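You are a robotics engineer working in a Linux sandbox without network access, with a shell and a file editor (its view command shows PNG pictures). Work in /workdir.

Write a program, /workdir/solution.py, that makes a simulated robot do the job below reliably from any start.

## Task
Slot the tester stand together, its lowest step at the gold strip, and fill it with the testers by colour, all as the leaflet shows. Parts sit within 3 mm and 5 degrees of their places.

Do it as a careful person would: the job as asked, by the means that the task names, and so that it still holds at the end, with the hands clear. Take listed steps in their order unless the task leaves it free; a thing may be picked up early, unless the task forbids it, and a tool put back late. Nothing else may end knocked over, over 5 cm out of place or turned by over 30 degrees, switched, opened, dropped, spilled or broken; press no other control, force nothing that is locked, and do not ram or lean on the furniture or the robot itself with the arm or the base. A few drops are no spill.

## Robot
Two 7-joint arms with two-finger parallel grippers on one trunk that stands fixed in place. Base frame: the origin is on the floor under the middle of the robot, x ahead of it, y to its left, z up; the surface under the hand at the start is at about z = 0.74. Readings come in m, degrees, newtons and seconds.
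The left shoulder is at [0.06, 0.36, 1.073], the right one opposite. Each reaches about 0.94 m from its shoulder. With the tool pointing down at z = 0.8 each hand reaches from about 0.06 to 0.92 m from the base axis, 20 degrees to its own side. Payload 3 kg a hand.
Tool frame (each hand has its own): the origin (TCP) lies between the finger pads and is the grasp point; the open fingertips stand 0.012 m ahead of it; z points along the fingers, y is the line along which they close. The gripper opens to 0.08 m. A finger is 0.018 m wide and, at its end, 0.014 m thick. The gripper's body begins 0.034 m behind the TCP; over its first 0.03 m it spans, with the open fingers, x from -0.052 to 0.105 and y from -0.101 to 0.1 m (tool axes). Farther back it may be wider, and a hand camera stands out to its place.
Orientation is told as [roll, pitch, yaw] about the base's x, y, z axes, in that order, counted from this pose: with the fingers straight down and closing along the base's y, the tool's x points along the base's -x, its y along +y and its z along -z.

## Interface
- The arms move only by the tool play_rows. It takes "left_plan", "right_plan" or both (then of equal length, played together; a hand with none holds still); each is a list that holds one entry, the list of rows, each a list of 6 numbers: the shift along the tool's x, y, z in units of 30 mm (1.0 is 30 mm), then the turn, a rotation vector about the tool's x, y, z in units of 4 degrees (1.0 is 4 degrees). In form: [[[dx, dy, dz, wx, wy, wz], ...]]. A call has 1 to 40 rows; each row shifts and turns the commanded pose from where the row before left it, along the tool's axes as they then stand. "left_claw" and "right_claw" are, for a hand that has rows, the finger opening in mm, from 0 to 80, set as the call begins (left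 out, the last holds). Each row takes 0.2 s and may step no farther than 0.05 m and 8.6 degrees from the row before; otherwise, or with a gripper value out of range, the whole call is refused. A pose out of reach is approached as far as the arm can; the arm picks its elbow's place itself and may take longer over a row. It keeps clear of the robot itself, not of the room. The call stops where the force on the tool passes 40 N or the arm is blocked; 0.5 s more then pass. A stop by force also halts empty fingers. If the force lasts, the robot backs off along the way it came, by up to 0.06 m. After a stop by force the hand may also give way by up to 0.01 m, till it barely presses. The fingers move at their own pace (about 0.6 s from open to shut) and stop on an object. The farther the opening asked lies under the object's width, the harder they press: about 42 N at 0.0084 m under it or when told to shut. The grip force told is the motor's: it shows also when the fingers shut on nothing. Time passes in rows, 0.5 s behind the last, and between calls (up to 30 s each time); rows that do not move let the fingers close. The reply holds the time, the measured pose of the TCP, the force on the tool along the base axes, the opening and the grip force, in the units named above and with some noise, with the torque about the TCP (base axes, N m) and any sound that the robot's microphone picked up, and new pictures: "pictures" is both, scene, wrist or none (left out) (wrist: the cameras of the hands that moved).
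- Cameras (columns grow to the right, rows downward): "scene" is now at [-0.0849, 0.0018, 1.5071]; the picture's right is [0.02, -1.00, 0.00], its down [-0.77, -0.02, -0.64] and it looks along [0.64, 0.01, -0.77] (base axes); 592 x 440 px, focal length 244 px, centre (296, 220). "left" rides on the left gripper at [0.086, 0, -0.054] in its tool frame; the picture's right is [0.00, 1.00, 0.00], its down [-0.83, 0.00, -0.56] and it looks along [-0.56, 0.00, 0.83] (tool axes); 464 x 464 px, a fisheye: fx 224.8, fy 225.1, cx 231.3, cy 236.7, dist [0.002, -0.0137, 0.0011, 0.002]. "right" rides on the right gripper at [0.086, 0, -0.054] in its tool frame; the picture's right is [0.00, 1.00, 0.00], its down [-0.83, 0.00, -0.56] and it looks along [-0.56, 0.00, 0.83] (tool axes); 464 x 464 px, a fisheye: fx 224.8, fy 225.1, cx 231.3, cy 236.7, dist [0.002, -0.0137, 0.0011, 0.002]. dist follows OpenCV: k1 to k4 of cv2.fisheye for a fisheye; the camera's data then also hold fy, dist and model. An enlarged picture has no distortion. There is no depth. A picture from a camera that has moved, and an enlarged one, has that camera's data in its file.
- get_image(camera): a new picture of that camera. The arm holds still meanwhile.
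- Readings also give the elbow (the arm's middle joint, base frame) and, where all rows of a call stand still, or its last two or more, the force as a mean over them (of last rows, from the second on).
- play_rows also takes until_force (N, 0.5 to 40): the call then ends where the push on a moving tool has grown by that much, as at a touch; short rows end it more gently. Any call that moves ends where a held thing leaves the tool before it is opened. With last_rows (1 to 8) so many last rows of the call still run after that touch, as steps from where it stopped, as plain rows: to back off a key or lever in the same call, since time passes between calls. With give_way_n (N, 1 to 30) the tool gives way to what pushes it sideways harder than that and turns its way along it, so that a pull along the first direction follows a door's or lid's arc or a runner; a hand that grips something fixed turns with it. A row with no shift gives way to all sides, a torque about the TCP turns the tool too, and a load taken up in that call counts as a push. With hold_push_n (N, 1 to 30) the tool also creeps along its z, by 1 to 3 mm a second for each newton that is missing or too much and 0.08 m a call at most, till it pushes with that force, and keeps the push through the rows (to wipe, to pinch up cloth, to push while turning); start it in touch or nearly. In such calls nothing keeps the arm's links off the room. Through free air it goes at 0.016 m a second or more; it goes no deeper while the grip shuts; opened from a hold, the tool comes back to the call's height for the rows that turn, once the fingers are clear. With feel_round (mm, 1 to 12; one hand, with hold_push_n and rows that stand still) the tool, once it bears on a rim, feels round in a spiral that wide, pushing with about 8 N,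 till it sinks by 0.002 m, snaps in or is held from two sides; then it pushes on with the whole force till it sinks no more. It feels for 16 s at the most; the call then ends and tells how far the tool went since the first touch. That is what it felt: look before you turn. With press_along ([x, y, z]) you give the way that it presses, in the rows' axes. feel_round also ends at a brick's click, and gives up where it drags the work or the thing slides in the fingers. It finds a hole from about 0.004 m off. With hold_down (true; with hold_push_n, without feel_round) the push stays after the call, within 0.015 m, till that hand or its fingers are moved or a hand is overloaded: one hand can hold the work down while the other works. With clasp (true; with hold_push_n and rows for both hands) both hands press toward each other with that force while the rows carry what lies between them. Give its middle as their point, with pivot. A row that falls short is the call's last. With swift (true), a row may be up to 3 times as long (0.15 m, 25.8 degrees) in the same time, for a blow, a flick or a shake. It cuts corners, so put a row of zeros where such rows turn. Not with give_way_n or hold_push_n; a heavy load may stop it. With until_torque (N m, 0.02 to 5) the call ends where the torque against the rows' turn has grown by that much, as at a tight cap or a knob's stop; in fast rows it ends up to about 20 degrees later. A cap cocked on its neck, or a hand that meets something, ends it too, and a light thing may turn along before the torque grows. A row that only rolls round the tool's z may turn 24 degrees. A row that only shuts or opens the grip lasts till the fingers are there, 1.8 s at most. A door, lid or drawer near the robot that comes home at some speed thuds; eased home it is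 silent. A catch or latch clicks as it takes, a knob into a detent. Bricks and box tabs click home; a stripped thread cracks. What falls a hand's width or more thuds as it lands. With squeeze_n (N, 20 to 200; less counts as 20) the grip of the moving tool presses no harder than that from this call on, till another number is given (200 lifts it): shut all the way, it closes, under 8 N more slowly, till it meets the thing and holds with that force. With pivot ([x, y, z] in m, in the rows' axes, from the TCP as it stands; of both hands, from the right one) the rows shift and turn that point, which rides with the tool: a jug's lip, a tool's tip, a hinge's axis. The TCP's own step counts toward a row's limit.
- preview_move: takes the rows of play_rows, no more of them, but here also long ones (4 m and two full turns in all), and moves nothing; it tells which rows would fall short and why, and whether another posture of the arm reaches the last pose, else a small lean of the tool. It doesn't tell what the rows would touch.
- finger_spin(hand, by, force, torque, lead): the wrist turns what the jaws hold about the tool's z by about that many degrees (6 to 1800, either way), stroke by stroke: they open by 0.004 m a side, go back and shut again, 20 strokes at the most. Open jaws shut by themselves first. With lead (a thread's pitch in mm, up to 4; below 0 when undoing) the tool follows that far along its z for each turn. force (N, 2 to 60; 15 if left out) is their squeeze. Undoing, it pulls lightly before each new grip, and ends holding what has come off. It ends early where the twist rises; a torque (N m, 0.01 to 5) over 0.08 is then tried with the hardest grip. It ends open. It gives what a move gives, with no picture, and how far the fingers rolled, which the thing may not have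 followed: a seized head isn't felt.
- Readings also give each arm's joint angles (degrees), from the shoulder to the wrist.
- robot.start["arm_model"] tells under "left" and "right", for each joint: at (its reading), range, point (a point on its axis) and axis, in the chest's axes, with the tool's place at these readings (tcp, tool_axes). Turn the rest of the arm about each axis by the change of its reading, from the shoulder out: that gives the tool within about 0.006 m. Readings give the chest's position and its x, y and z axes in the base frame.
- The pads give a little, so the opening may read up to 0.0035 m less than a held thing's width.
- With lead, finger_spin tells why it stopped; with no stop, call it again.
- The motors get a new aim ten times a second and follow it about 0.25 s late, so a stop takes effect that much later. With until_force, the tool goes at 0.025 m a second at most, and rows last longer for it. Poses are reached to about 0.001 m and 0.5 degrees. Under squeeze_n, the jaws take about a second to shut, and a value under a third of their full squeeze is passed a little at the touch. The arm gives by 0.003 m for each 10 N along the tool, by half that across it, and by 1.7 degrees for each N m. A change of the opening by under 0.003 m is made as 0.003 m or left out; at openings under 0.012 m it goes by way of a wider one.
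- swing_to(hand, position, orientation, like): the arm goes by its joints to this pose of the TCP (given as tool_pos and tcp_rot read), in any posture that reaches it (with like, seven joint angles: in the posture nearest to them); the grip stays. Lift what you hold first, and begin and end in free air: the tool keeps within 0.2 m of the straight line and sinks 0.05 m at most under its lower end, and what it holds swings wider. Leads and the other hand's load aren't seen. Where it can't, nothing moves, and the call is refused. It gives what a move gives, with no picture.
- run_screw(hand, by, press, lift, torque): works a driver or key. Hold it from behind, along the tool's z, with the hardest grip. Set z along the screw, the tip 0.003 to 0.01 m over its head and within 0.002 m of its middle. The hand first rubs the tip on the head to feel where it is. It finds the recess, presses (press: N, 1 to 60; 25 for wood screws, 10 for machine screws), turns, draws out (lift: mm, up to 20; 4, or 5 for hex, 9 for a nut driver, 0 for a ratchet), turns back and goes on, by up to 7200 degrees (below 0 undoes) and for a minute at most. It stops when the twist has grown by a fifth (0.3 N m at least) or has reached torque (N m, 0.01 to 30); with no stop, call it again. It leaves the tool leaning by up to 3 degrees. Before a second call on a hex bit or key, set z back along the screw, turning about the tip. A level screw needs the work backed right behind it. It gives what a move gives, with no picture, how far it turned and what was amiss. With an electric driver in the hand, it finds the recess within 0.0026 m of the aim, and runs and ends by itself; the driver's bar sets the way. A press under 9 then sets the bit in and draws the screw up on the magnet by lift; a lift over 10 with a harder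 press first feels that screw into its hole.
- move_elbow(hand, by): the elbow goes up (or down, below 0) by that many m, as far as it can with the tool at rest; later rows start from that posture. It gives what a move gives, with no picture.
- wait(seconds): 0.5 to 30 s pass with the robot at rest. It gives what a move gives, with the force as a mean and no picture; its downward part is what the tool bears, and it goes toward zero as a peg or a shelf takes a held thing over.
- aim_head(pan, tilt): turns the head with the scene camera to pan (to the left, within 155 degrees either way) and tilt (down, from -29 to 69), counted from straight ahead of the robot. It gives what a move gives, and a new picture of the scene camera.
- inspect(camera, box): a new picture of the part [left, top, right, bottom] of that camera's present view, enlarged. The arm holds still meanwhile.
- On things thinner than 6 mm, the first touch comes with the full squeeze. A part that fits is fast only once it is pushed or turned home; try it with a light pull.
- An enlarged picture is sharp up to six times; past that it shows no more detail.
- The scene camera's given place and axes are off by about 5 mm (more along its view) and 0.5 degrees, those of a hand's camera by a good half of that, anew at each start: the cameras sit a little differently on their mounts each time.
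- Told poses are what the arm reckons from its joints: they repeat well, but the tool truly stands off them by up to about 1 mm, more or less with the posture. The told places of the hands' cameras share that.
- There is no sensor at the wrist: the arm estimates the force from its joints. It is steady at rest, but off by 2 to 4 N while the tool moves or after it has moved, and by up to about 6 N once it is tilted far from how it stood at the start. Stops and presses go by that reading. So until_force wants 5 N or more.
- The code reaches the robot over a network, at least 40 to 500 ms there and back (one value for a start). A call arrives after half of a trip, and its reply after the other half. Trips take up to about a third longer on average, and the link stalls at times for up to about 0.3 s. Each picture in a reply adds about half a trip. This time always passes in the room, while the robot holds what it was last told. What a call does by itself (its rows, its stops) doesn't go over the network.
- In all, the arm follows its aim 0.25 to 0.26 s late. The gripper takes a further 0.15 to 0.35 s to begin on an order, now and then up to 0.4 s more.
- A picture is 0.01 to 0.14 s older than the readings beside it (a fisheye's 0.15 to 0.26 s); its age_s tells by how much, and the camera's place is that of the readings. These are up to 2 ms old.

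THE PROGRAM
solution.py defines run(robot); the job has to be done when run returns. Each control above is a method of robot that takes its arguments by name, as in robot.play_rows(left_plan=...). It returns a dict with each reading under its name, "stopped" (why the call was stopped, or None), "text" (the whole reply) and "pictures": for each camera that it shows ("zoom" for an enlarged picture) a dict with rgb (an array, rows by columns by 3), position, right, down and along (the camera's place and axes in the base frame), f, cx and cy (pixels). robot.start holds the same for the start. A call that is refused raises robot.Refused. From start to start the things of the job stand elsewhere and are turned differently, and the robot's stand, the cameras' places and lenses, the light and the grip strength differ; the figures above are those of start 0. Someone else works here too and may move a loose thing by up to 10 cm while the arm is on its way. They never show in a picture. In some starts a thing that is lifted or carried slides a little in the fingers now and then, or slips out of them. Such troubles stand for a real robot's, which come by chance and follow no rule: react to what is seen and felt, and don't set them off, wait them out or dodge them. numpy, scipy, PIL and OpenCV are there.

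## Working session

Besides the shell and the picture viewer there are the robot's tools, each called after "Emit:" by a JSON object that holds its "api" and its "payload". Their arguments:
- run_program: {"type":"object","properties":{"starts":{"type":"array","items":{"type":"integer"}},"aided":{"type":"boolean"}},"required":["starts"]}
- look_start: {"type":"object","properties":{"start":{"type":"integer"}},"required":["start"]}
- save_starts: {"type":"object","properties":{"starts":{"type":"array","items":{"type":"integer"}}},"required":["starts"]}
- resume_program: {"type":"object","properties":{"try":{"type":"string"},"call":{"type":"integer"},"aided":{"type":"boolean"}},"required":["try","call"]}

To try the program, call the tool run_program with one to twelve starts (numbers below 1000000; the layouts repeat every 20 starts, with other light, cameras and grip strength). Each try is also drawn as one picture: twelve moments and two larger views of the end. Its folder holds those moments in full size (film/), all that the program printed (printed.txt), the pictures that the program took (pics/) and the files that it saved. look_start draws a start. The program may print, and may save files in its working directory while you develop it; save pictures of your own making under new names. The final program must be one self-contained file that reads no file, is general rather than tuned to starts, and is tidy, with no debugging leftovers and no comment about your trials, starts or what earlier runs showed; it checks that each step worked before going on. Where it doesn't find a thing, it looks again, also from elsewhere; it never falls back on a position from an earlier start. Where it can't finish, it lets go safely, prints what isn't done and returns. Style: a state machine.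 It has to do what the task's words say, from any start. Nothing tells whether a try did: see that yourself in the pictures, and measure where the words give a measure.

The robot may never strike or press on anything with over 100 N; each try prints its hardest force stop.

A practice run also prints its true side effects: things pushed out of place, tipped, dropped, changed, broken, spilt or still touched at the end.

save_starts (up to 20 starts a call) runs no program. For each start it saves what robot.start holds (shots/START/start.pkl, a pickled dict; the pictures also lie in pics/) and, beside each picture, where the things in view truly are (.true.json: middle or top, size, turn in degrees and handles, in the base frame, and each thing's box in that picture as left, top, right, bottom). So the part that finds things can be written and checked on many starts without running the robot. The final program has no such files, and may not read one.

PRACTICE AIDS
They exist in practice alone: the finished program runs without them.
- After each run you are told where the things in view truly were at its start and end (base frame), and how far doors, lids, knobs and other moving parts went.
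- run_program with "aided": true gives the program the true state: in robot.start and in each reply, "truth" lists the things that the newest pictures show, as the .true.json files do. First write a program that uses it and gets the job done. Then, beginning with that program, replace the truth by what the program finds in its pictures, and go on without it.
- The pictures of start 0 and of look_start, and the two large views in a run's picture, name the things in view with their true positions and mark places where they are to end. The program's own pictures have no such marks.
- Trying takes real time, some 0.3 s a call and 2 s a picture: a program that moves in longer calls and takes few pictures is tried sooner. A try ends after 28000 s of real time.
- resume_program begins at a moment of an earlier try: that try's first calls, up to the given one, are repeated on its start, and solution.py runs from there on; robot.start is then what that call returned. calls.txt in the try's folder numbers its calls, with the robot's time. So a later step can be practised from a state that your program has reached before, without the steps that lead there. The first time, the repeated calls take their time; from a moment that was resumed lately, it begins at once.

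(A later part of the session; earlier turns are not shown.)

```bash
cd /workdir; cat src/30_kinematics.py src/40_arms.py src/60_planning.py
```

```text
# ---------------------------------------------------------------------------------------------------
# The hand and the arm as geometry
# ---------------------------------------------------------------------------------------------------

DOWN = turn(y=180)  # the tool with its fingers straight down, closing along y, its camera toward -x
PALM = [box(-18, 18, -101, 101, -105, -34), box(-52, -18, -17, 17, -81, -45)]
CAMERA_AND_WRIST = [box(75, 110, -13, 13, -81, -47), box(18, 85, -13, 13, -102, -72), cylinder(90, -150, -108),
                    cylinder(50, -260, -150)]


def fingers(opening):
    return [box(-9, 9, side * opening / 2, side * (opening / 2 + thickness), *span)
            for side in (-1, 1) for thickness, span in ((14.5, (-12, 12)), (21, (-22, -12)), (26, (-34, -22)))]


@cache
def hand_skin(opening):
    return np.concatenate([solid.skin(7) for solid in fingers(opening)]
                          + [solid.skin(12) for solid in PALM + CAMERA_AND_WRIST])


def tool_pose(position, yaw=0.0, lean=0.0):
    """The tool pointing down, turned by yaw, with the hand leaning toward its camera's side."""
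    return shift(*position) @ turn(z=yaw) @ turn(y=-lean) @ DOWN


class Chain:
    """An arm's joints; works on many postures at once."""
    LIMB_RADIUS = 58

    def __init__(self, model, chest):
        self.rest = np.array(model["at"], float)
        self.axes = unit(model["axis"]) @ chest[:3, :3].T
        self.points = apply(chest, np.array(model["point"]) * 1000)
        self.low, self.high = np.array(model["range"], float).T
        axes = Rotation.from_matrix(np.array(model["tool_axes"]).T).as_matrix()
        self.tool = chest @ frame(np.array(model["tcp"]) * 1000, axes)
        self.shoulder = self.points[0]
        self.upper_arm = cylinder(165, -90, 340).moved(frame(self.shoulder))  # with the room kept free round it

    def forward(self, joints):
        """The tool's poses, and each joint's axis and point."""
        pose = np.tile(np.eye(4), (len(joints), 1, 1))
        axes, points = [], []
        for axis, point, angle in zip(self.axes, self.points, np.radians(joints - self.rest).T):
            axes.append(pose[:, :3, :3] @ axis)
            points.append(pose[:, :3, :3] @ point + pose[:, :3, 3])
            step = np.tile(np.eye(4), (len(joints), 1, 1))
            step[:, :3, :3] = Rotation.from_rotvec(angle[:, None] * axis).as_matrix()
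            step[:, :3, 3] = point - step[:, :3, :3] @ point
            pose = pose @ step
        return pose @ self.tool, np.stack(axes, 1), np.stack(points, 1)

    def limbs(self, joints):
        """The middles of balls that fill the forearm, with its bulge at one side of the wrist."""
        _, axes, points = self.forward(joints)
        line = points[:, 3, None] + (points[:, 4] - points[:, 3])[:, None] * np.linspace(0, 1, 7)[:, None]
        return np.concatenate([line, line[:, -2:] + 72 * np.sign(self.axes[0, 2]) * axes[:, 5, None]], 1)

    def limb_gaps(self, joints, solids):
        return clearance(self.limbs(joints), solids) - self.LIMB_RADIUS

    def first_guess(self, poses):
        """Elbow-up postures that face the poses, with the last joint turned to suit them."""
        offset = poses[:, :3, 3] - 200 * poses[:, :3, 2] - self.shoulder
        joints = np.tile([0.0, 25, 0, 95, 0, 60, 0], (len(poses), 1))
        joints[:, 0] = np.degrees(np.arctan2(offset[:, 1], offset[:, 0])) * np.sign(self.axes[0, 2])
        tools, axes, _ = self.forward(joints)
        across = np.cross(tools[:, :3, 1], poses[:, :3, 1])
        roll = np.degrees(np.arctan2((across * axes[:, 6]).sum(1), (tools[:, :3, 1] * poses[:, :3, 1]).sum(1)))
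        middle = (self.low[6] + self.high[6]) / 2
        joints[:, 6] = (roll - middle + 180) % 360 - 180 + middle
        return joints

    def solve(self, poses, guess=None):
        """Postures for the poses, upright or near the guess, and the room to the joints' ends; < 0 if out of reach."""
        poses = np.asarray(poses)
        joints = self.first_guess(poses) if guess is None else np.array(np.broadcast_to(guess, (len(poses), 7)))
        low = np.maximum(self.low, [-180, -180, -180, 30, -180, -180, -360])
        upright = np.array([0, 0, 0.25, 0, 0.05, 0, 0]) * (guess is None)
        for step in range(30):
            tools, axes, points = self.forward(joints)
            twist = Rotation.from_matrix(poses[:, :3, :3] @ tools[:, :3, :3].transpose(0, 2, 1)).as_rotvec()
            error = np.c_[(poses[:, :3, 3] - tools[:, :3, 3]) / 300, twist]
            jacobian = np.concatenate([np.cross(axes, tools[:, None, :3, 3] - points) / 300, axes], 2)
            solver = jacobian @ np.linalg.inv(jacobian.transpose(0, 2, 1) @ jacobian + 0.002 * np.eye(6))
            crowding = np.maximum(low + 25 - joints, 0) - np.maximum(joints + 25 - self.high, 0)
            wish = np.radians(0.8 * crowding - upright * joints)[..., None] * (step < 24)
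            change = wish + solver @ (error[..., None] - jacobian.transpose(0, 2, 1) @ wish)
            joints += np.clip(np.degrees(change[..., 0]), -20, 20)
        room = np.minimum(joints - low, self.high - joints).min(1)
        return joints, np.where(np.abs(error).max(1) < 0.003, room, -99.0)

# ---------------------------------------------------------------------------------------------------
# Driving the robot
# ---------------------------------------------------------------------------------------------------

class Stopped(Exception):
    """A move that should have been free met something, or lost what it carried."""


class Link:
    """The robot's controls, and its latest readings."""

    def __init__(self, robot):
        self.robot, self.reply = robot, robot.start

    def call(self, control, **arguments):
        self.reply = getattr(self.robot, control)(**arguments)
        return self.reply

    def close_up(self, camera, whole, points, hand=()):
        """The part of a camera's whole view that shows the points, enlarged."""
        pixels = np.clip(whole.pixels(points), 0, whole.size)
        reply = self.robot.inspect(camera=camera, box=[int(value) for value in (*pixels.min(0), *pixels.max(0))])
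        return View(reply["pictures"]["zoom"], inverse(whole.told) @ whole.pose, hand)


class Arm:
    """One arm: its readings, its moves, its camera and what it holds."""

    def __init__(self, link, side):
        start = link.robot.start
        chest = frame(np.array(start["chest position"]) * 1000, np.array(start["chest axes"]).T)
        self.link, self.side = link, side
        self.chain = Chain(start["arm_model"][side], chest)
        self.aim = self.pose
        self.camera_correction = np.eye(4)

    def reading(self, name):
        return np.array(self.link.reply[f"{self.side}_{name}"], float)

    @property
    def pose(self):
        axes = Rotation.from_euler("xyz", self.reading("tcp_rot"), degrees=True).as_matrix()
        return frame(self.reading("tool_pos") * 1000, axes) @ DOWN

    @property
    def joints(self):
        return self.reading("joint angles")

    @property
    def gap(self):
        return float(self.reading("finger_gap")) * 1000

    @property
    def is_empty(self):
        """Whether the fingers have shut on nothing."""
        return self.gap < 2

    @property
    def solids(self):
        """The hand and the forearm."""
        limbs = [Solid(frame(middle), np.full(3, 50.0)) for middle in self.chain.limbs(self.joints[None])[0]]
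        return moved(fingers(self.gap) + PALM + CAMERA_AND_WRIST, self.pose) + limbs

    def play(self, rows, opening=None, **options):
        """Play rows of changes in mm and degrees; tells whether they ran to their end."""
        if opening is not None:
            options[f"{self.side}_claw"] = float(opening)
        rows = (np.array(rows) / (30, 30, 30, 4, 4, 4)).tolist()
        return not self.link.call("play_rows", **{f"{self.side}_plan": [rows]}, **options)["stopped"]

    def glide(self, *poses, step=45, rest=0, **options):
        """Go through the poses in straight lines; with until_force, tells whether the tool met nothing."""
        rows, here = [], self.aim
        for pose in poses:
            change = change_of(inverse(here) @ pose)
            count = int(max(np.linalg.norm(change[:3]) / step, np.linalg.norm(change[3:]) / 8)) + 1
            stations = [nudge(change * k / count) for k in range(count + 1)]
            rows += [change_of(inverse(a) @ b) for a, b in zip(stations, stations[1:])]
            here = pose
        rows += [np.zeros(6)] * rest
        through = all(self.play(rows[k:k + 40], **options) for k in range(0, len(rows), 40))
        self.note_arrival(here)
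        if not through and "until_force" not in options:
            raise Stopped(self.link.reply["stopped"])
        return through

    def set_fingers(self, opening):
        """Open or shut the fingers; tells whether they got there without a stop."""
        through = self.play([np.zeros(6)], opening)
        self.aim = self.aim if through else self.pose
        return through

    def feel_for_pocket(self):
        """Push down lightly and feel round till the held thing sinks in."""
        self.play([np.zeros(6)] * 3, hold_push_n=10, feel_round=3, press_along=(-self.aim[2, :3]).tolist())
        self.aim = self.pose

    def drag(self, way, push):
        """Press the fingertips on what they touch, and draw it along the way (x, y) in short steps."""
        goal = self.pose[:2, 3] + way
        for _ in range(int(np.linalg.norm(way) / 8) + 12):
            force, left = self.reading("contact_force")[2], goal - self.pose[:2, 3]
            if left @ unit(way) < 3:
                break
            along = unit(left) * min(np.linalg.norm(left), 8) * (force > 0.7 * push)
            step = np.r_[along, np.clip((force - push) / 3.5, -5, 2)]
            self.aim = shift(*step) @ self.aim
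            if not self.play([np.r_[step @ self.aim[:3, :3] / 3, 0, 0, 0]] * 3):
                raise Stopped(self.link.reply["stopped"])
        self.glide(raised(self.pose, 3), raised(self.pose, 20), step=6)

    def swing(self, poses, joints):
        """Go by the joints to the last of the poses, in free air; through them in rows if the robot finds no way."""
        end = poses[-1]
        angles = Rotation.from_matrix((end @ inverse(DOWN))[:3, :3]).as_euler("xyz", degrees=True)
        try:
            self.link.call("swing_to", hand=self.side, position=(end[:3, 3] / 1000).tolist(),
                           orientation=angles.tolist(), like=np.array(joints).tolist())
            self.note_arrival(end)
        except self.link.robot.Refused:
            self.glide(*poses)
        if self.link.reply["stopped"] or distance(self.pose, end) > 10:
            raise Stopped(self.link.reply["stopped"])

    def note_arrival(self, pose):
        """Rows go on from the pose last commanded, unless the tool was kept from it."""
        miss = change_of(inverse(pose) @ self.pose)
        self.aim = pose if np.linalg.norm(miss[:3]) < 1.5 and np.linalg.norm(miss[3:]) < 0.8 else self.pose

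    def look(self, *poses, **options):
        """Go through the poses, come to rest and take a picture."""
        self.glide(*poses, rest=2, pictures="wrist", **options)
        return View(self.link.reply["pictures"][self.side], self.camera_correction,
                    moved(fingers(self.gap) + PALM, self.pose))

# ---------------------------------------------------------------------------------------------------
# Planning: which arm, which grip, which way
# ---------------------------------------------------------------------------------------------------

LEAST_ROOM = 5.0    # degrees to a joint's end
LEAST_GAP = 3.0     # between the hand and what it must not touch; less for a thing that is hard to get at
RULED_OUT = -99.0
HOOK_LEANS = (35, 24, 15)  # of the hand that draws the plinth; the more it leans, the deeper it hooks into the slot
SEAT_TURNS = {0: 0.0, 12: 0.15, -12: 0.15, 24: 0.4, -24: 0.4}  # a tester goes in with the camera toward the gold strip


def spread(points, poses):
    return points @ poses[:, :3, :3].transpose(0, 2, 1) + poses[:, None, :3, 3]


def hook_pose(lean):
    """The leaning tool with its fingertips' edges sunk into a slot that is 10 wide and runs along y."""
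    angle = np.radians(2 * lean)
    return tool_pose((5 * np.cos(angle), 0, -5 * np.sin(angle)), 0, -lean) @ shift(9, 0, -12)


@dataclass
class Plan:
    """One thing's way: the arm takes it, turned by turn, with the grip, and sets it at the goal."""
    thing: Thing
    arm: Arm
    grip: Grip
    turn: float
    goal: np.ndarray = None  # on the plinth if seating, else in the base frame
    seating: bool = False

    @property
    def pick(self):
        return self.thing.pose @ turn(z=self.turn) @ self.grip.tool

    def likeness(self, arm, grip, yaw):
        """0 for another arm, 1 for the same arm, 2 if it also takes the thing in the same way."""
        return (arm is self.arm) * (1 + (grip is self.grip and abs(yaw - self.turn) < 40))


class Planner:
    def __init__(self, world, arms):
        self.world, self.arms = world, arms

    def room(self, arm, poses):
        """The joints' room at each pose and on the way down to it, and the postures there."""
        poses = np.array(poses)
        joints, room = arm.chain.solve(np.concatenate([poses, raised(poses, 120)]))
        return room.reshape(2, -1).min(0), joints[:len(poses)]

    def rate(self, arm, poses, opening, solids, failures=0):
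        """How well the arm can work at each pose, from 0 to 2; far below 0 where it can't."""
        room, joints = self.room(arm, poses)
        merits, reached = np.full(len(room), RULED_OUT), room > LEAST_ROOM
        if reached.any():
            solids = solids + [other.chain.upper_arm for other in self.arms if other is not arm]
            skins = spread(hand_skin(opening), np.array(poses)[reached])
            gaps = np.minimum(clearance(skins, solids), arm.chain.limb_gaps(joints[reached], solids))
            across = np.maximum(-np.array(poses)[reached, 1, 3] * np.sign(arm.chain.shoulder[1]) - 80, 0)
            merit = np.minimum(room[reached], 30) / 30 + np.minimum(gaps, 15) / 15 - across / 250
            clear = (gaps > max(0, LEAST_GAP - failures / 2)) & (skins[..., 2].min(1) > TABLE_Z)
            merits[reached] = np.where(clear, merit, RULED_OUT)
        return merits

    def seat_goals(self, thing):
        """The poses on the plinth in which a thing may be seated, with their costs."""
        if thing.is_round:
            return [(thing.seat @ turn(z=90 + yaw), cost) for yaw, cost in SEAT_TURNS.items()]
        return [(thing.seat @ turn(z=yaw), yaw / 600) for yaw in thing.turns]

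    def plan(self, thing, arms, goals, seating=False, ignoring=()):
        """The best plan that brings a thing to one of the goals, or None."""
        solids = self.world.solids([thing, thing.parent, *ignoring, *self.world.held()])
        base = self.world.plinth.pose if seating else np.eye(4)
        best, best_merit = None, RULED_OUT / 2
        for arm in arms:
            for grip in [grip for grip in thing.grips if grip.lying == thing.is_lying]:
                picks = thing.picks(grip)
                takes = self.rate(arm, picks, grip.opening, solids, thing.failures)
                takes -= [angle_between(arm.aim, pick) / 500 for pick in picks]
                takes -= [sum(bad.likeness(arm, grip, yaw) for bad in thing.bad_plans) * 0.3 for yaw in thing.turns]
                puts = np.zeros(1)
                if goals and takes.max() > RULED_OUT / 2:
                    puts = self.rate(arm, [base @ goal @ grip.tool for goal, _ in goals], grip.release, solids)
                    puts -= [cost for _, cost in goals]
                merit = takes.max() + puts.max() - grip.cost - distance(arm.aim, picks[0]) / 3000
                if merit > best_merit:
                    goal = goals[puts.argmax()][0] if goals else None
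                    best, best_merit = Plan(thing, arm, grip, thing.turns[takes.argmax()], goal, seating), merit
        return best

    def plan_seating(self, thing, arms, ignoring=()):
        if thing.is_lying and not thing.is_round:  # first a cheek is stood on the table, and a brace changes hands
            return self.plan(thing, arms, self.spare_goals(thing) if thing.shape is CHEEK else [], ignoring=ignoring)
        return self.plan(thing, arms, self.seat_goals(thing), True, ignoring)

    def plan_held(self, thing, goals, seating):
        """The best way to set a thing at one of the goals as it sits in the fingers, or None."""
        arm, grip = thing.parent, thing.grip
        base = self.world.plinth.pose if seating else np.eye(4)
        poses = [base @ goal @ inverse(thing.local) for goal, _ in goals]
        merits = self.rate(arm, poses, grip.release, self.world.solids(self.world.held())) - [cost for _, cost in goals]
        return Plan(thing, arm, grip, 0, goals[merits.argmax()][0], seating) if merits.max() > RULED_OUT / 2 else None

    def is_clear(self, plan):
        solids = self.world.solids([plan.thing, plan.thing.parent])
        return self.rate(plan.arm, [plan.pick], plan.grip.opening, solids, plan.thing.failures)[0] > RULED_OUT

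    def hand_space(self, plan):
        """Points on the hand where the plan takes its thing, and where it seats it."""
        poses = [plan.pick] + ([self.world.plinth.pose @ plan.goal @ plan.grip.tool] if plan.seating else [])
        return spread(hand_skin(plan.grip.opening), np.array(poses)).reshape(-1, 3)

    def seating_room(self, thing, arm, bases):
        """The joints' room for seating a thing with the arm, at each pose of the plinth."""
        goals, grips = [goal for goal, _ in self.seat_goals(thing)], thing.upright_grips
        if thing.is_round:
            goals, grips = goals[:1], grips[:1]
        elif thing.local is not None and thing.parent not in self.arms and not thing.is_lying:
            grips = [grip for grip in grips if self.room(arm, thing.picks(grip))[0].max() > LEAST_ROOM]
        if not grips:
            return np.full(len(bases), RULED_OUT)
        poses = [base @ goal @ grip.tool for base in bases for goal in goals for grip in grips]
        return self.room(arm, poses)[0].reshape(len(bases), -1).max(1)

    def can_seat(self, thing, arm):
        """Whether the arm can work at the thing's seat, once no loose tester is in the way."""
        world, grips = self.world, thing.upright_grips
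        poses = [world.plinth.pose @ goal @ grip.tool for goal, _ in self.seat_goals(thing) for grip in grips]
        solids = world.solids([thing, *world.loose_testers(), *world.held()])
        return self.rate(arm, poses, grips[0].release, solids).max() > RULED_OUT

    def spare_spots(self, thing, keep_clear):
        """Free places on the table from where the thing can be taken again later, with their costs."""
        world = self.world
        spots = grid(np.arange(320, 720, 25), np.arange(-600, 601, 25), (0,) if thing.is_round else (0, 90))
        spots = [shift(x, y, TABLE_Z) @ turn(z=yaw) for x, y, yaw in spots]
        width = 2 if thing.is_round and thing.is_lying else 1
        skins = spread(thing.shape.skin[::6] * (width, width, 0) + (0, 0, 15), np.array(spots))
        gaps = clearance(skins, world.solids([thing]))
        if len(keep_clear):
            gaps = np.minimum(gaps, cKDTree(keep_clear[:, :2]).query(skins[..., :2])[0].min(1))
        takers = [thing.parent] if thing is world.sign else [arm for arm in self.arms if self.can_seat(thing, arm)]
        reach = [min(distance(spot, frame(arm.chain.shoulder)) for arm in takers or self.arms) for spot in spots]
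        tried = [bad.goal for bad in thing.bad_plans if bad.goal is not None and not bad.seating]
        costs = np.maximum(np.array(reach) - 700, 0) / 50 - np.minimum(gaps, 70) / 40
        costs += [np.interp(distance(spot, thing.pose), (0, 60, 800), (2, 0, 1)) for spot in spots]
        costs += [sum(2 * (distance(spot, goal) < 100) for goal in tried) for spot in spots]
        margin = 20 if thing.is_round else 70
        free = [i for i in np.argsort(costs) if gaps[i] > 22 and world.on_table(skins[i, ::4], margin)]
        return [(spots[i], costs[i]) for i in free[:40]]

    def rests(self, thing):
        """The ways in which a thing can rest on the table, with their costs."""
        yaws = (0, 90, 180, 270) if thing.is_round else (0, 180)
        rests = [(shift(z=-thing.shape.skin[:, 2].min()) @ turn(z=yaw), 0) for yaw in yaws]
        if thing is self.world.brace:  # held by its edges, it can only be laid flat
            rests += [(shift(z=3) @ turn(z=yaw) @ turn(x=roll) @ shift(z=-20), 3) for yaw in yaws for roll in (90, -90)]
        if thing.is_round and thing.is_lying:  # one that can't be stood up yet is laid where it can
            rests += [(turn(z=yaw) @ thing.fallen.rest, 5) for yaw in range(0, 360, 45)]
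        if thing.parent in self.arms:  # as a last resort, it is set down as it hangs in the fingers
            hang = frame(axes=thing.pose[:3, :3])
            rests += [(raised(hang, -apply(hang, thing.shape.skin)[:, 2].min()), 12)]
        return rests

    def spare_goals(self, thing, keep_clear=()):
        """The poses in which a thing may be set down on the table, with their costs."""
        spots, rests = self.spare_spots(thing, keep_clear), self.rests(thing)
        goals = [(spot @ rest, spot_cost + rest_cost) for spot, spot_cost in spots for rest, rest_cost in rests]
        poses = np.array([goal for goal, _ in goals]).reshape(-1, 4, 4)
        again = np.array([thing.shape is CHEEK or thing.is_round and tilt_of(pose) > 45 for pose in poses], bool)
        eases = np.zeros(len(poses))
        if again.any():
            eases[again] = self.retaking(thing, poses[again])
        return [(goal, cost - ease) for (goal, cost), ease in zip(goals, eases)]

    def retaking(self, thing, poses):
        """How well a thing can be taken at each pose: a cheek to seat it, a lying tester to stand it up."""
        solids, merits = self.world.solids([thing, *self.world.held()]), [np.full(len(poses), -10.0)]
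        seat = self.world.plinth.pose @ thing.seat
        for arm in self.arms:
            if thing.is_round:
                grips = [grip for grip in thing.grips if grip.lying][:1]
            else:
                grips = [grip for grip in thing.upright_grips if self.room(arm, [seat @ grip.tool])[0] > LEAST_ROOM]
            merits += [self.rate(arm, poses @ grip.tool, grip.opening, solids) - grip.cost for grip in grips]
        return np.max(merits, 0)

    def plinth_way(self, goal, hook=None):
        """Points that the plinth covers on its way to a pose, with the hand that draws it by the hook."""
        start, points = self.world.plinth.pose, slab(-135, 135, -112, 112, -14, 15)
        poses = [shift(*(share * (goal - start)[:3, 3])) @ start for share in np.linspace(0, 1, 8)]
        if hook is not None:
            points = np.r_[points, apply(hook, hand_skin(80))]
        return spread(points, np.array(poses)).reshape(-1, 3)

    def workplace(self):
        """The nearest pose to which the plinth can be drawn so that all the seats are in reach; None if it is there."""
        world = self.world
        fixed = world.solids([world.plinth, *world.children(world.plinth), *world.testers])
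        offsets = sorted(grid(np.arange(-300, 101, 20), np.arange(-160, 161, 20)), key=np.linalg.norm)
        bases = [shift(*offset) @ world.plinth.pose for offset in offsets]
        least = min(12.0, clearance(self.plinth_way(bases[0]), fixed) - 2)
        bases = bases[:1] + [base for base in bases[1:] if world.on_table(apply(base, border(135, 112, 0)[::5]), 5)
                             and clearance(self.plinth_way(base), fixed) > least]
        best, best_room = None, RULED_OUT
        for batch in [bases[:1]] + [bases[k:k + 25] for k in range(1, len(bases), 25)]:
            rooms = np.min([np.max([self.seating_room(thing, arm, batch) for arm in self.arms], 0)
                            for thing in world.waiting()], 0)
            for base, room in zip(batch, rooms):
                if room > best_room + 1:
                    best, best_room = base, room
                if room > (LEAST_ROOM + 4 if base is bases[0] else LEAST_ROOM + 12):
                    return None if base is bases[0] else base
        return None if best is bases[0] else best

    def plan_drag(self, goal, arms):
        """The arm and the tool's pose on the plinth for drawing it to a pose by one of its slots, or two Nones."""
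        plinth = self.world.plinth
        y = 5 + np.copysign(23, (inverse(plinth.pose) @ goal)[1, 3])  # a finger lies against the slot's leading end
        for lean, ignoring in product(HOOK_LEANS, ((), self.world.loose_testers())):
            hooks = np.array([shift(x, y) @ turn(z=yaw) @ hook_pose(lean)
                              for x in (-CHEEK_X, CHEEK_X) for yaw in (0, 180)])
            solids = self.world.solids([plinth, *ignoring])
            merits = np.array([sum(self.rate(arm, base @ hooks, 80, solids) for base in (plinth.pose, goal))
                               for arm in arms])
            arm, hook = np.unravel_index(merits.argmax(), merits.shape)
            if merits.max() > RULED_OUT / 2:
                return arms[arm], hooks[hook]
        return None, None

    def viewpoint(self, arm, point, yaw, height):
        """A pose within reach from which the hand's camera, turned by yaw from the arm's bearing, sees the point."""
        way = np.array(point[:2]) - arm.chain.shoulder[:2]
        yaw = np.degrees(np.arctan2(way[1], way[0])) + yaw * (1 if arm.side == "right" else -1)
        spots = [point[:2] - unit(way) * back for back in range(0, 400, 20)]
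        poses = [tool_pose((*spot, TABLE_Z + height), yaw, -10) @ shift(x=-25) for spot in spots]
        return poses[int(np.argmax(np.minimum(self.rate(arm, poses, 80, self.world.solids()), 1.4)))]

    def route(self, arm, goal):
        """The lowest clear way over to the goal: the pose to rise to, and for each swing its poses and last posture."""
        held = self.world.children(arm)
        loads = [apply(thing.local, thing.shape.skin) for thing in held]
        skin = np.concatenate([hand_skin(round(arm.gap))[::3], *loads])
        solids = self.world.solids(held)
        for other in self.arms:
            if other is not arm:
                solids += other.solids
        shares = np.linspace(0, 1, 25)
        best, best_gap = None, -np.inf
        for stations in self.ways(arm, goal):
            joints = np.concatenate([a + shares[:, None] * (b - a) for (_, a), (_, b) in zip(stations, stations[1:])])
            tools = arm.chain.forward(joints)[0]
            skins = spread(skin, tools)
            gaps = np.minimum(clearance(skins, solids), skins[..., 2].min(1) - TABLE_Z)
            gaps = np.minimum(gaps, arm.chain.limb_gaps(joints, solids))
            gap = (gaps - np.interp(np.linspace(0, 1, len(gaps)), (0, 0.2, 0.8, 1), (18, 35, 35, 18))).min()
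            if gap > best_gap:
                best, best_gap = (stations, joints, tools), gap
            if gap > 0:
                break
        stations, joints, tools = best
        swings = []
        for first, (end, last) in zip(range(0, len(tools), 25), stations[1:]):
            leg = tools[first:first + 25, :3, 3]
            strays = np.linalg.norm(leg - leg[0] - shares[:, None] * (leg[-1] - leg[0]), axis=1).max() > 150
            if strays or leg[:, 2].min() < min(leg[0, 2], leg[-1, 2]) - 35:
                swings.append((tools[first + 3:first + 13:3], joints[first + 12]))
                first += 12
            swings.append(([*tools[first + 3:first - first % 25 + 24:3], end], last))
        return stations[0][0], swings

    def ways(self, arm, goal):
        """Ever higher ways to the goal, straight or by way of the arm's own side, as lists of (pose, posture)."""
        heights = np.arange(min(arm.aim[2, 3], goal[2, 3]) // 25 * 25, 1250, 25)
        columns = []
        for pose, guess in ((arm.aim, arm.joints), (goal, None)):
            poses = [raised(pose, max(0, height - pose[2, 3])) for height in heights]
            joints, room = arm.chain.solve(poses, guess)
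            highest = np.maximum.accumulate(np.where(room > 2, np.arange(len(poses)), 0))
            columns.append([(poses[k], joints[k]) for k in highest])
        for height, start, end in zip(heights, *columns):
            yield [start, end]
            if height > 1050:
                hub = frame((420, 0.5 * arm.chain.shoulder[1], height), end[0][:3, :3])
                joints, room = arm.chain.solve([hub], end[1])
                if room[0] > 2:
                    yield [start, (hub, joints[0]), end]
```

```bash
cd /workdir; cat dev/lg.sh dev/sum.sh; dev/lg.sh 056 374 95 225 190 | head -170
```

```text
#!/bin/bash
# lg.sh RUN START FROM TO [width]: the log between two calls
awk -v a=$3 -v b=$4 '{n=substr($2,2)+0} n>=a && n<=b' /workdir/runs/$1_start$2/log.txt | sed 's/stops so far: [0-9]*, the hardest at [0-9]* N//; s/  */ /g' | cut -c1-${5:-150}
#!/bin/bash
# summary of the logs of run NNN
for d in /workdir/runs/$1_*; do echo "== $(basename $d) $(tail -1 $d/log.txt | cut -c1-12)"; grep -E "${2:-SLIDE.* False |SLID |SEATED.*(q 0.[0-4]|h ([4-9]|[0-9][0-9]))|HOLD|STOP the force on the tool passed|left the|STATE (failed|recover|search|draw|set_aside)|REFUSED|Traceback|Error|False *near$|DROPPED|heard|sound|thud}" $d/log.txt | cut -c1-${3:-170} | head -${4:-25}; done
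168.9 #95 swing r 0 [ 359.7 -600.4 1130. ] [ -0.2 -28.1 71.8] F [0.9 0.2 1.5] gap 34.0 
168.9 #95 STATE choose
168.9 #95 STATE take cross brace right turn 0 grip [0] seating True
172.1 #96 swing l 0 [ 359.8 600.7 1130.3] [ 0. -27.8 -42.1] F [ 1.3 -0.1 -1.7] gap 5.8 
176.0 #97 swing r 0 [ 609.8 -342.2 859.6] [-0.1 0. 5.4] F [ 0.9 -0.5 -0.9] gap 34.0 
177.4 #98 play_ r 3 {'right_claw': 24.0} [ 609.7 -342.4 859.6] [0. 0. 5.4] F [ 0.7 -0.8 -1. ] gap 23.8 
177.4 #98 LOOK right 98
177.4 #98 fit group2 pr 5.0 d [ 0.3 -0.3 0. 0. 0. 0. ] q 0.98 329 0.9
177.4 #98 fit DROPPER pr 5.0 d [12. -1.2 -0. 0. 0. -0. ] q 0.32 74 0.4
178.9 #99 play_ r 3 [ 610.3 -342.4 812.1] [ 0. -0.1 5.5] F [ 0.8 -0.4 -0.1] gap 23.8 
181.1 #100 play_ r 1 {'until_force': 10} [ 609.5 -342.2 775.5] [ 0. -0.1 5.4] F [ 0.2 -0.7 1.2] gap 23.8 
182.3 #101 play_ r 1 {'right_claw': 0.0} [ 609.5 -342.2 775.6] [ 0. -0.1 5.5] F [ 0.3 -0.8 1.3] gap 5.8 
183.6 #102 play_ r 3 [ 609.6 -342. 800.7] [0. 0. 5.4] F [ 0.1 -0.6 -2.4] gap 5.8 
183.6 #102 STATE put cross brace right turn 0 grip [0] seating True
185.3 #103 play_ r 4 [ 610.1 -342.6 974.5] [0. 0. 5.4] F [ 1. -2.1 -2.7] gap 5.8 
187.7 #104 swing r 0 [657.2 -87.5 950. ] [-0.2 -0.2 88. ] F [ 0. -0.3 -1.8] gap 5.8 
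188.8 #105 play_ r 2 [657.3 -87.9 950.1] [-0.2 -0.2 87.9] F [ 0.7 -0.4 -1.1] gap 5.8 
188.8 #105 LOOK right 105
188.8 #105 fit group17 pr 5.0 d [ 0.4 0.4 -0. -0. -0. 0. ] q 0.79 788 0.8
188.8 #105 fit CHEEK pr 1.5 d [-0.2 0.1 0.1 0.1 -0.1 -0.1] q 0.55 148 0.5
188.8 #105 fit CHEEK pr 3 d [-0.2 -0. -6.7 0.3 -0.2 -0.2] q 0.57 148 0.5
188.8 #105 SEATED left cheek q 0.55 h 0.3
188.8 #105 fit CHEEK pr 1.5 d [-0.4 -0.1 0.2 -0.1 0.5 -0. ] q 0.71 282 0.8
188.8 #105 fit CHEEK pr 3 d [-0.5 -0.1 -6.7 -0.2 0.5 -0. ] q 0.71 283 0.8
188.8 #105 SEATED right cheek q 0.71 h 1.1
190.6 #107 SIDE scene 107 f 1527
190.6 #107 fit group17 pr 3 d [ 0.3 -2.7 1.5 0. 0. 0.1] q 0.38 981 0.9
190.6 #107 fit BRACE pr 1.2 d [0.2 0.2 0.5 0.1 1. 0.1] q 0.31 279 1.2
190.6 #107 fit BRACE pr 5 d [-5.9 -0.7 5.2 1.3 -0.1 0.1] q 0.66 290 1.3
190.6 #107 fit BRACE pr 5 d [-5.8 -0.7 -7. 1.1 -0.5 0. ] q 0.62 288 1.3
190.6 #107 fit BRACE pr 10 d [-5.9 -0.7 5.2 1.2 -0.1 0. ] q 0.63 290 1.3
190.6 #107 fit BRACE pr 0 d [ 0. -0.4 -0. 0.1 0. -0.1] q 0.57 96 0.6
190.6 #107 SLID cross brace [-5.9 0. 11.2 0. -0.1 0. ]
190.6 #107 fit group17 pr 1.2 d [-0. 0. -0. -0. -0. -0.] q 0.79 793 0.8
193.0 #108 play_ r 3 [657.2 -94.7 893.1] [ 0.2 -0.2 88. ] F [ 1.5 -2. -0.1] gap 5.8 
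194.5 #109 play_ r 1 {'until_force': 9} [657.2 -94.7 872.4] [ 0.3 -0.2 88. ] F [ 0.8 -0.9 0.6] gap 5.8 
195.6 #110 play_ r 2 [657.3 -94.7 872.8] [ 0.3 -0.2 88. ] F [ 0.7 -0.8 0.7] gap 5.8 
195.6 #110 LOOK right 110
195.6 #110 fit group17 pr 5.0 d [-0.1 -0.6 0. -0. -0. 0. ] q 0.69 729 0.7
195.6 #110 fit CHEEK pr 1.5 d [ 0.2 0.4 -0.1 0.1 0.4 0.2] q 0.44 78 0.2
195.6 #110 fit CHEEK pr 3 d [ 0.3 0.7 -7.2 0.2 0.5 0.5] q 0.47 79 0.2
195.6 #110 SEATED left cheek q 0.44 h 0.6
195.6 #110 fit CHEEK pr 1.5 d [ 0. -0. 0.7 0.2 0.1 0. ] q 0.75 274 0.8
195.6 #110 fit CHEEK pr 3 d [ 0. -0. -6.2 0.2 0.1 0. ] q 0.75 274 0.8
195.6 #110 SEATED right cheek q 0.75 h 1.0
197.4 #112 SIDE scene 112 f 1861
197.4 #112 fit group17 pr 3 d [ 0.8 -3.5 1.9 -0. 0.1 -0.3] q 0.43 752 0.7
197.4 #112 fit BRACE pr 1.2 d [-0.9 0.1 -2. 0.8 -0.2 0.2] q 0.54 285 1.3
197.4 #112 fit BRACE pr 5 d [-1. 0.1 -7.5 1.9 0.1 0.2] q 0.53 286 1.3
197.4 #112 fit BRACE pr 5 d [ -1.1 0.2 -19.4 2. 0.1 0.2] q 0.54 286 1.3
197.4 #112 fit BRACE pr 10 d [ 5.6 0.1 -7.4 2.1 0. 0.2] q 0.60 284 1.3
197.4 #112 fit BRACE pr 0 d [ 0. 0.2 -0. -0. 0. 0. ] q 0.24 91 0.6
197.4 #112 fit group17 pr 1.2 d [ 0.2 0.1 0.5 -0. 0. 0. ] q 0.72 727 0.7
199.7 #113 play_ r 2 [657. -95.7 863. ] [ 0. 0.2 88.3] F [ 0.2 -1.2 -1.4] gap 5.8 
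202.2 #114 play_ r 2 {'until_force': 9} [657.5 -95.1 827.1] [ 0. 0.2 88.3] F [ 0.3 -1.2 -0.8] gap 5.8 STOP the force on the tool changed by as much as was asked 
203.3 #115 play_ r 2 [657. -95.5 827.1] [ 0. 0.2 88.3] F [ 0.4 0. -1.9] gap 5.8 
203.3 #115 LOOK right 115
204.6 #117 SIDE scene 117 f 1861
204.6 #117 fit group17 pr 3 d [ 1.1 -3. 1.3 -0.1 0. -0.3] q 0.44 719 0.7
204.6 #117 fit BRACE pr 1.2 d [-1.3 0. -2.1 2. -0.4 0.1] q 0.54 269 1.2
204.6 #117 fit BRACE pr 5 d [-1.4 0.1 -8.2 1.9 -0.4 0.1] q 0.56 268 1.2
204.6 #117 fit BRACE pr 5 d [ 5.1 -0.1 -14.8 -0.6 0.2 0.4] q 0.44 279 1.2
204.6 #117 fit BRACE pr 10 d [-1.4 0.1 -8.3 1.8 -0.4 0.1] q 0.54 268 1.2
204.6 #117 fit BRACE pr 0 d [ 0. 0. -0. -0. 0. 0.] q 0.22 98 0.6
204.6 #117 SLID cross brace [-1.3 0. -2.1 0. -0.4 0. ]
207.2 #118 play_ r 1 {'until_force': 22} [656.9 -95.4 825. ] [-0.2 0. 88.3] F [ 0.4 -1.4 -1.1] gap 5.8 STOP the force on the tool changed by as much as was asked 
208.2 #119 play_ r 2 [657.1 -95.3 825.5] [-0.2 0. 88.3] F [ 0.7 -0.2 -1.1] gap 5.8 
208.2 #119 LOOK right 119
209.4 #121 SIDE scene 121 f 1861
209.4 #121 fit group17 pr 3 d [ 1.1 -2.9 1. -0.1 0. -0.3] q 0.42 717 0.7
209.4 #121 fit BRACE pr 1.2 d [ 0. 0. -3.3 1.5 0.3 0. ] q 0.51 243 1.1
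209.4 #121 fit BRACE pr 5 d [ 0. 0. -9.4 1.5 0.3 0. ] q 0.49 241 1.1
209.4 #121 fit BRACE pr 5 d [ -0.3 0.9 -22.2 1.7 0.6 0.3] q 0.58 227 1.0
209.4 #121 fit BRACE pr 10 d [ 7.1 0.9 -10.5 0.6 0. 0.1] q 0.63 218 1.0
209.4 #121 fit BRACE pr 0 d [ 0. 0.1 -0. 0.1 0. -0.1] q 0.22 88 0.6
209.4 #121 SLID cross brace [ 0. 0. -3.3 0. 0.3 0. ]
209.4 #121 SLIDE cross brace r False end-home [-0. 0.4 8.1] miss 11.8 fails 0
211.4 #122 play_ r 1 {'until_force': 9} [657.3 -96. 826.1] [ 0.3 0.5 88.3] F [ 1.2 -2.1 -1.4] gap 5.8 
213.3 #123 play_ r 6 [657.1 -96.4 886. ] [ 0.3 0.5 88.3] F [-0.9 -1.7 -3.1] gap 5.8 
213.3 #123 STATE failed cross brace
213.3 #123 STATE choose
213.3 #123 STATE put cross brace right turn 0 grip [0] seating True
214.3 #124 play_ r 1 [657.1 -96.8 924.9] [ 0.3 0.6 88.3] F [ 1.6 -1.6 -5. ] gap 5.8 
215.3 #125 swing r 0 [657. -95.6 924.8] [ 0.3 0.1 88.3] F [ 0.9 -0.5 -1.9] gap 5.8 
216.4 #126 play_ r 2 [657. -95.7 924.9] [ 0.3 0.1 88.3] F [ 0.6 -0.5 -1.7] gap 5.8 
216.4 #126 LOOK right 126
216.4 #126 fit group17 pr 5.0 d [ 0.2 0.3 -0. -0. -0. -0. ] q 0.78 753 0.8
216.4 #126 fit CHEEK pr 1.5 d [ 0.1 0.2 -0. -0.2 0.2 0.2] q 0.64 104 0.3
216.4 #126 fit CHEEK pr 3 d [ 0.1 0.1 -6.9 -0.3 0.2 0.2] q 0.65 104 0.3
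216.4 #126 SEATED left cheek q 0.64 h 0.3
216.4 #126 fit CHEEK pr 1.5 d [-0.2 -0. -0.3 -0.1 0.4 0.1] q 0.67 285 0.9
216.4 #126 fit CHEEK pr 3 d [-0.3 -0.1 -7.2 -0.2 0.4 0.1] q 0.67 285 0.9
216.4 #126 SEATED right cheek q 0.67 h 0.4
218.2 #128 SIDE scene 128 f 1704
218.2 #128 fit group17 pr 3 d [ 0.7 -3.2 1.3 -0. 0. -0.3] q 0.38 890 0.8
218.2 #128 fit BRACE pr 1.2 d [ 0.9 -0.3 2.1 0.3 0.2 0.1] q 0.54 284 1.3
218.2 #128 fit BRACE pr 5 d [ 8.2 -0.3 -4.3 1.1 -0.3 0.1] q 0.49 280 1.2
218.2 #128 fit BRACE pr 5 d [ 1.1 -0.2 -16.3 1. -0.2 0.2] q 0.50 282 1.2
218.2 #128 fit BRACE pr 10 d [ 8.2 -0.3 -4.3 1.1 -0.3 0.1] q 0.49 280 1.2
218.2 #128 fit BRACE pr 0 d [ 0. -0.3 -0. -0. 0. 0.1] q 0.23 93 0.6
218.2 #128 fit group17 pr 1.2 d [-0. -0. -0.1 -0. -0. 0. ] q 0.78 750 0.8
220.6 #129 play_ r 3 [656.4 -95.4 889. ] [ 0. -0.3 88.3] F [ 0.8 -1.2 -1.6] gap 5.8 
222.1 #130 play_ r 1 {'until_force': 9} [656.5 -95.3 869.4] [ 0. -0.3 88.3] F [ 1.1 -1.3 0. ] gap 5.8 
223.2 #131 play_ r 2 [656.6 -95.2 869.7] [ 0. -0.3 88.3] F [ 1.1 -1.3 -0.2] gap 5.8 
223.2 #131 LOOK right 131
223.2 #131 fit group17 pr 5.0 d [-0.1 -0.3 0. -0. 0. 0. ] q 0.72 715 0.7
223.2 #131 fit CHEEK pr 1.5 d [0.4 0.5 0.3 0.1 0.3 0.5] q 0.57 70 0.2
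223.2 #131 fit CHEEK pr 3 d [ 0.4 0.7 -6.7 0.4 0.3 0.5] q 0.56 70 0.2
223.2 #131 SEATED left cheek q 0.57 h 0.8
223.2 #131 fit CHEEK pr 1.5 d [-0.2 -0. 0.5 0.1 0.2 0.1] q 0.74 269 0.8
223.2 #131 fit CHEEK pr 3 d [-0.2 -0. -6.5 0.2 0.2 0.1] q 0.74 269 0.8
223.2 #131 SEATED right cheek q 0.74 h 0.8
225.0 #133 SIDE scene 133 f 1861
225.0 #133 fit group17 pr 3 d [ 0.7 -4. 2.6 -0. 0.1 -0.3] q 0.44 739 0.7
225.0 #133 fit BRACE pr 1.2 d [ 0.5 -0.2 0.7 0.8 -0.1 0.2] q 0.51 283 1.3
225.0 #133 fit BRACE pr 5 d [ 7.3 -0.2 -5.3 0.8 -0.2 0.1] q 0.60 285 1.3
225.0 #133 fit BRACE pr 5 d [ 0.4 -0.2 -17.3 0.8 -0.1 0.2] q 0.51 281 1.2
225.0 #133 fit BRACE pr 10 d [ 7.3 -0.2 -5.3 0.8 -0.2 0.1] q 0.60 285 1.3
225.0 #133 fit BRACE pr 0 d [ 0. -0.1 -0. -0. 0. 0.1] q 0.24 94 0.6
225.0 #133 fit group17 pr 1.2 d [ 0.1 0. 0.3 -0. 0. -0. ] q 0.74 714 0.7
227.2 #134 play_ r 2 [656.9 -95.3 860.5] [-0.1 0.2 88.3] F [-0.9 0.1 -1.4] gap 5.8 
229.7 #135 play_ r 2 {'until_force': 9} [657.5 -95.1 824.2] [-0.1 0.1 88.3] F [ 0.6 -1.4 0.6] gap 5.8 STOP the force on the tool changed by as much as was asked 
230.8 #136 play_ r 2 [657.4 -95.1 824.2] [-0.1 0.1 88.3] F [ 0.5 -1.6 0.5] gap 5.8 
230.8 #136 LOOK right 136
232.0 #138 SIDE scene 138 f 1861
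232.0 #138 fit group17 pr 3 d [ 1. -2.9 1.1 -0.1 0. -0.3] q 0.45 716 0.7
232.0 #138 fit BRACE pr 1.2 d [ 0.1 -0.1 0. 1.4 -0.1 0. ] q 0.51 242 1.1
232.0 #138 fit BRACE pr 5 d [ 0.1 -0.2 -6. 1.4 -0.1 0. ] q 0.51 242 1.1
232.0 #138 fit BRACE pr 5 d [ 2.7 -0.2 -18.1 1. 0.1 0.2] q 0.64 244 1.1
232.0 #138 fit BRACE pr 10 d [ 6.9 -0.1 -6. 1.4 -0.1 0. ] q 0.65 245 1.1
232.0 #138 fit BRACE pr 0 d [ 0. -0. -0. 0.1 0. 0. ] q 0.65 94 0.6
234.5 #139 play_ r 1 {'until_force': 22} [657.6 -94.2 824.2] [-0.1 0.2 88.3] F [1.5 0. 1. ] gap 5.8 STOP the force on the tool changed by as much as was asked 
235.6 #140 play_ r 2 [656.8 -95.5 824.2] [-0.1 0.2 88.2] F [ 2.9 1.1 -1.8] gap 5.8 
235.6 #140 LOOK right 140
236.8 #142 SIDE scene 142 f 1861
236.8 #142 fit group17 pr 3 d [ 1.3 -3.6 1.9 -0. 0.1 -0.3] q 0.45 718 0.7
236.8 #142 fit BRACE pr 1.2 d [-0. -0.1 0. 1.4 -0.2 0. ] q 0.51 245 1.1
236.8 #142 fit BRACE pr 5 d [ 0. -0.1 -6. 1.4 -0.2 0. ] q 0.52 246 1.1
236.8 #142 fit BRACE pr 5 d [ -0.2 0.7 -18.8 1.4 0.1 0.3] q 0.51 228 1.0
236.8 #142 fit BRACE pr 10 d [ 6.9 -0.1 -6. 1.4 -0.2 -0. ] q 0.65 245 1.1
236.8 #142 fit BRACE pr 0 d [-0. -0. -0. -0.1 0. 0.1] q 0.37 92 0.6
236.8 #142 SLID cross brace [ 6.8 0. 0. 0. -0.2 0. ]
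236.8 #142 SLIDE cross brace r False end-home [0.1 0.2 9.8] miss 10.9 fails 1
238.8 #143 play_ r 1 {'until_force': 9} [657. -89.3 824.1] [-0.1 0.2 88.2] F [ 2. -3.1 -1.7] gap 5.8 
240.9 #144 play_ r 7 [656.6 -88.7 883.8] [ 0. 0.2 88.3] F [-1.2 -0.5 -3. ] gap 5.8 
240.9 #144 STATE failed cross brace
240.9 #144 STATE choose
240.9 #144 STATE put cross brace right turn 0 grip [0] seating True
241.9 #145 play_ r 1 [656.8 -89.2 924. ] [ 0. 0.3 88.3] F [ 0. -0.8 -1.3] gap 5.8 
242.8 #146 swing r 0 [656.8 -88.8 924.5] [-0.1 0.2 88.3] F [-0.9 -0.8 -0.1] gap 5.8 
243.9 #147 play_ r 2 [656.8 -88.7 925.4] [-0.1 0.2 88.3] F [-1. -0.7 -1.1] gap 5.8 
243.9 #147 LOOK right 147
243.9 #147 fit group17 pr 5.0 d [-0.1 -0.1 -0. 0. 0. -0. ] q 0.80 743 0.8
243.9 #147 fit CHEEK pr 1.5 d [-0.9 -0.7 1.1 0.9 -0.4 -0.7] q 0.58 114 0.4
243.9 #147 fit CHEEK pr 3 d [-1.1 -1.2 -5.2 1.5 -0.7 -0.9] q 0.62 117 0.4
243.9 #147 SEATED left cheek q 0.58 h 1.9
243.9 #147 fit CHEEK pr 1.5 d [-0.4 -0.1 -0.1 -0.1 0.3 0. ] q 0.72 280 0.8
243.9 #147 fit CHEEK pr 3 d [-0.4 -0.2 -7. -0.1 0.3 0. ] q 0.71 280 0.8
243.9 #147 SEATED right cheek q 0.72 h 0.4
245.7 #149 SIDE scene 149 f 1704
245.7 #149 fit group17 pr 3 d [ 0.9 -3.3 2.1 0. 0. -0.4] q 0.39 893 0.8
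245.7 #149 fit BRACE pr 1.2 d [ 1.4 -0.1 1.5 1. -0.2 0.2] q 0.47 279 1.2
245.7 #149 fit BRACE pr 5 d [ 1.4 -0.1 -4.5 1.1 -0.2 0.2] q 0.47 279 1.2
245.7 #149 fit BRACE pr 5 d [ -5.8 -0.1 -16.6 1. -0.2 0.1] q 0.54 289 1.3
245.7 #149 fit BRACE pr 10 d [-5.9 -0.1 -4.6 1. -0.3 0. ] q 0.58 288 1.3
245.7 #149 fit BRACE pr 0 d [ 0. -0. -0. 0.1 0. -0. ] q 0.23 96 0.6
245.7 #149 SLID cross brace [-5.9 0. 1.4 0. -0.3 0. ]
245.7 #149 fit group17 pr 1.2 d [-0. -0. -0.1 0. 0. 0. ] q 0.79 748 0.8
248.1 #150 play_ r 3 [656.8 -95.4 889.2] [ 0. 0.6 88.3] F [ 0.5 0.9 -1.8] gap 5.8 
249.6 #151 play_ r 1 {'until_force': 9} [656.6 -95.3 869.1] [ 0.1 0.6 88.3] F [ 0.8 -1. 1.3] gap 5.8 
```

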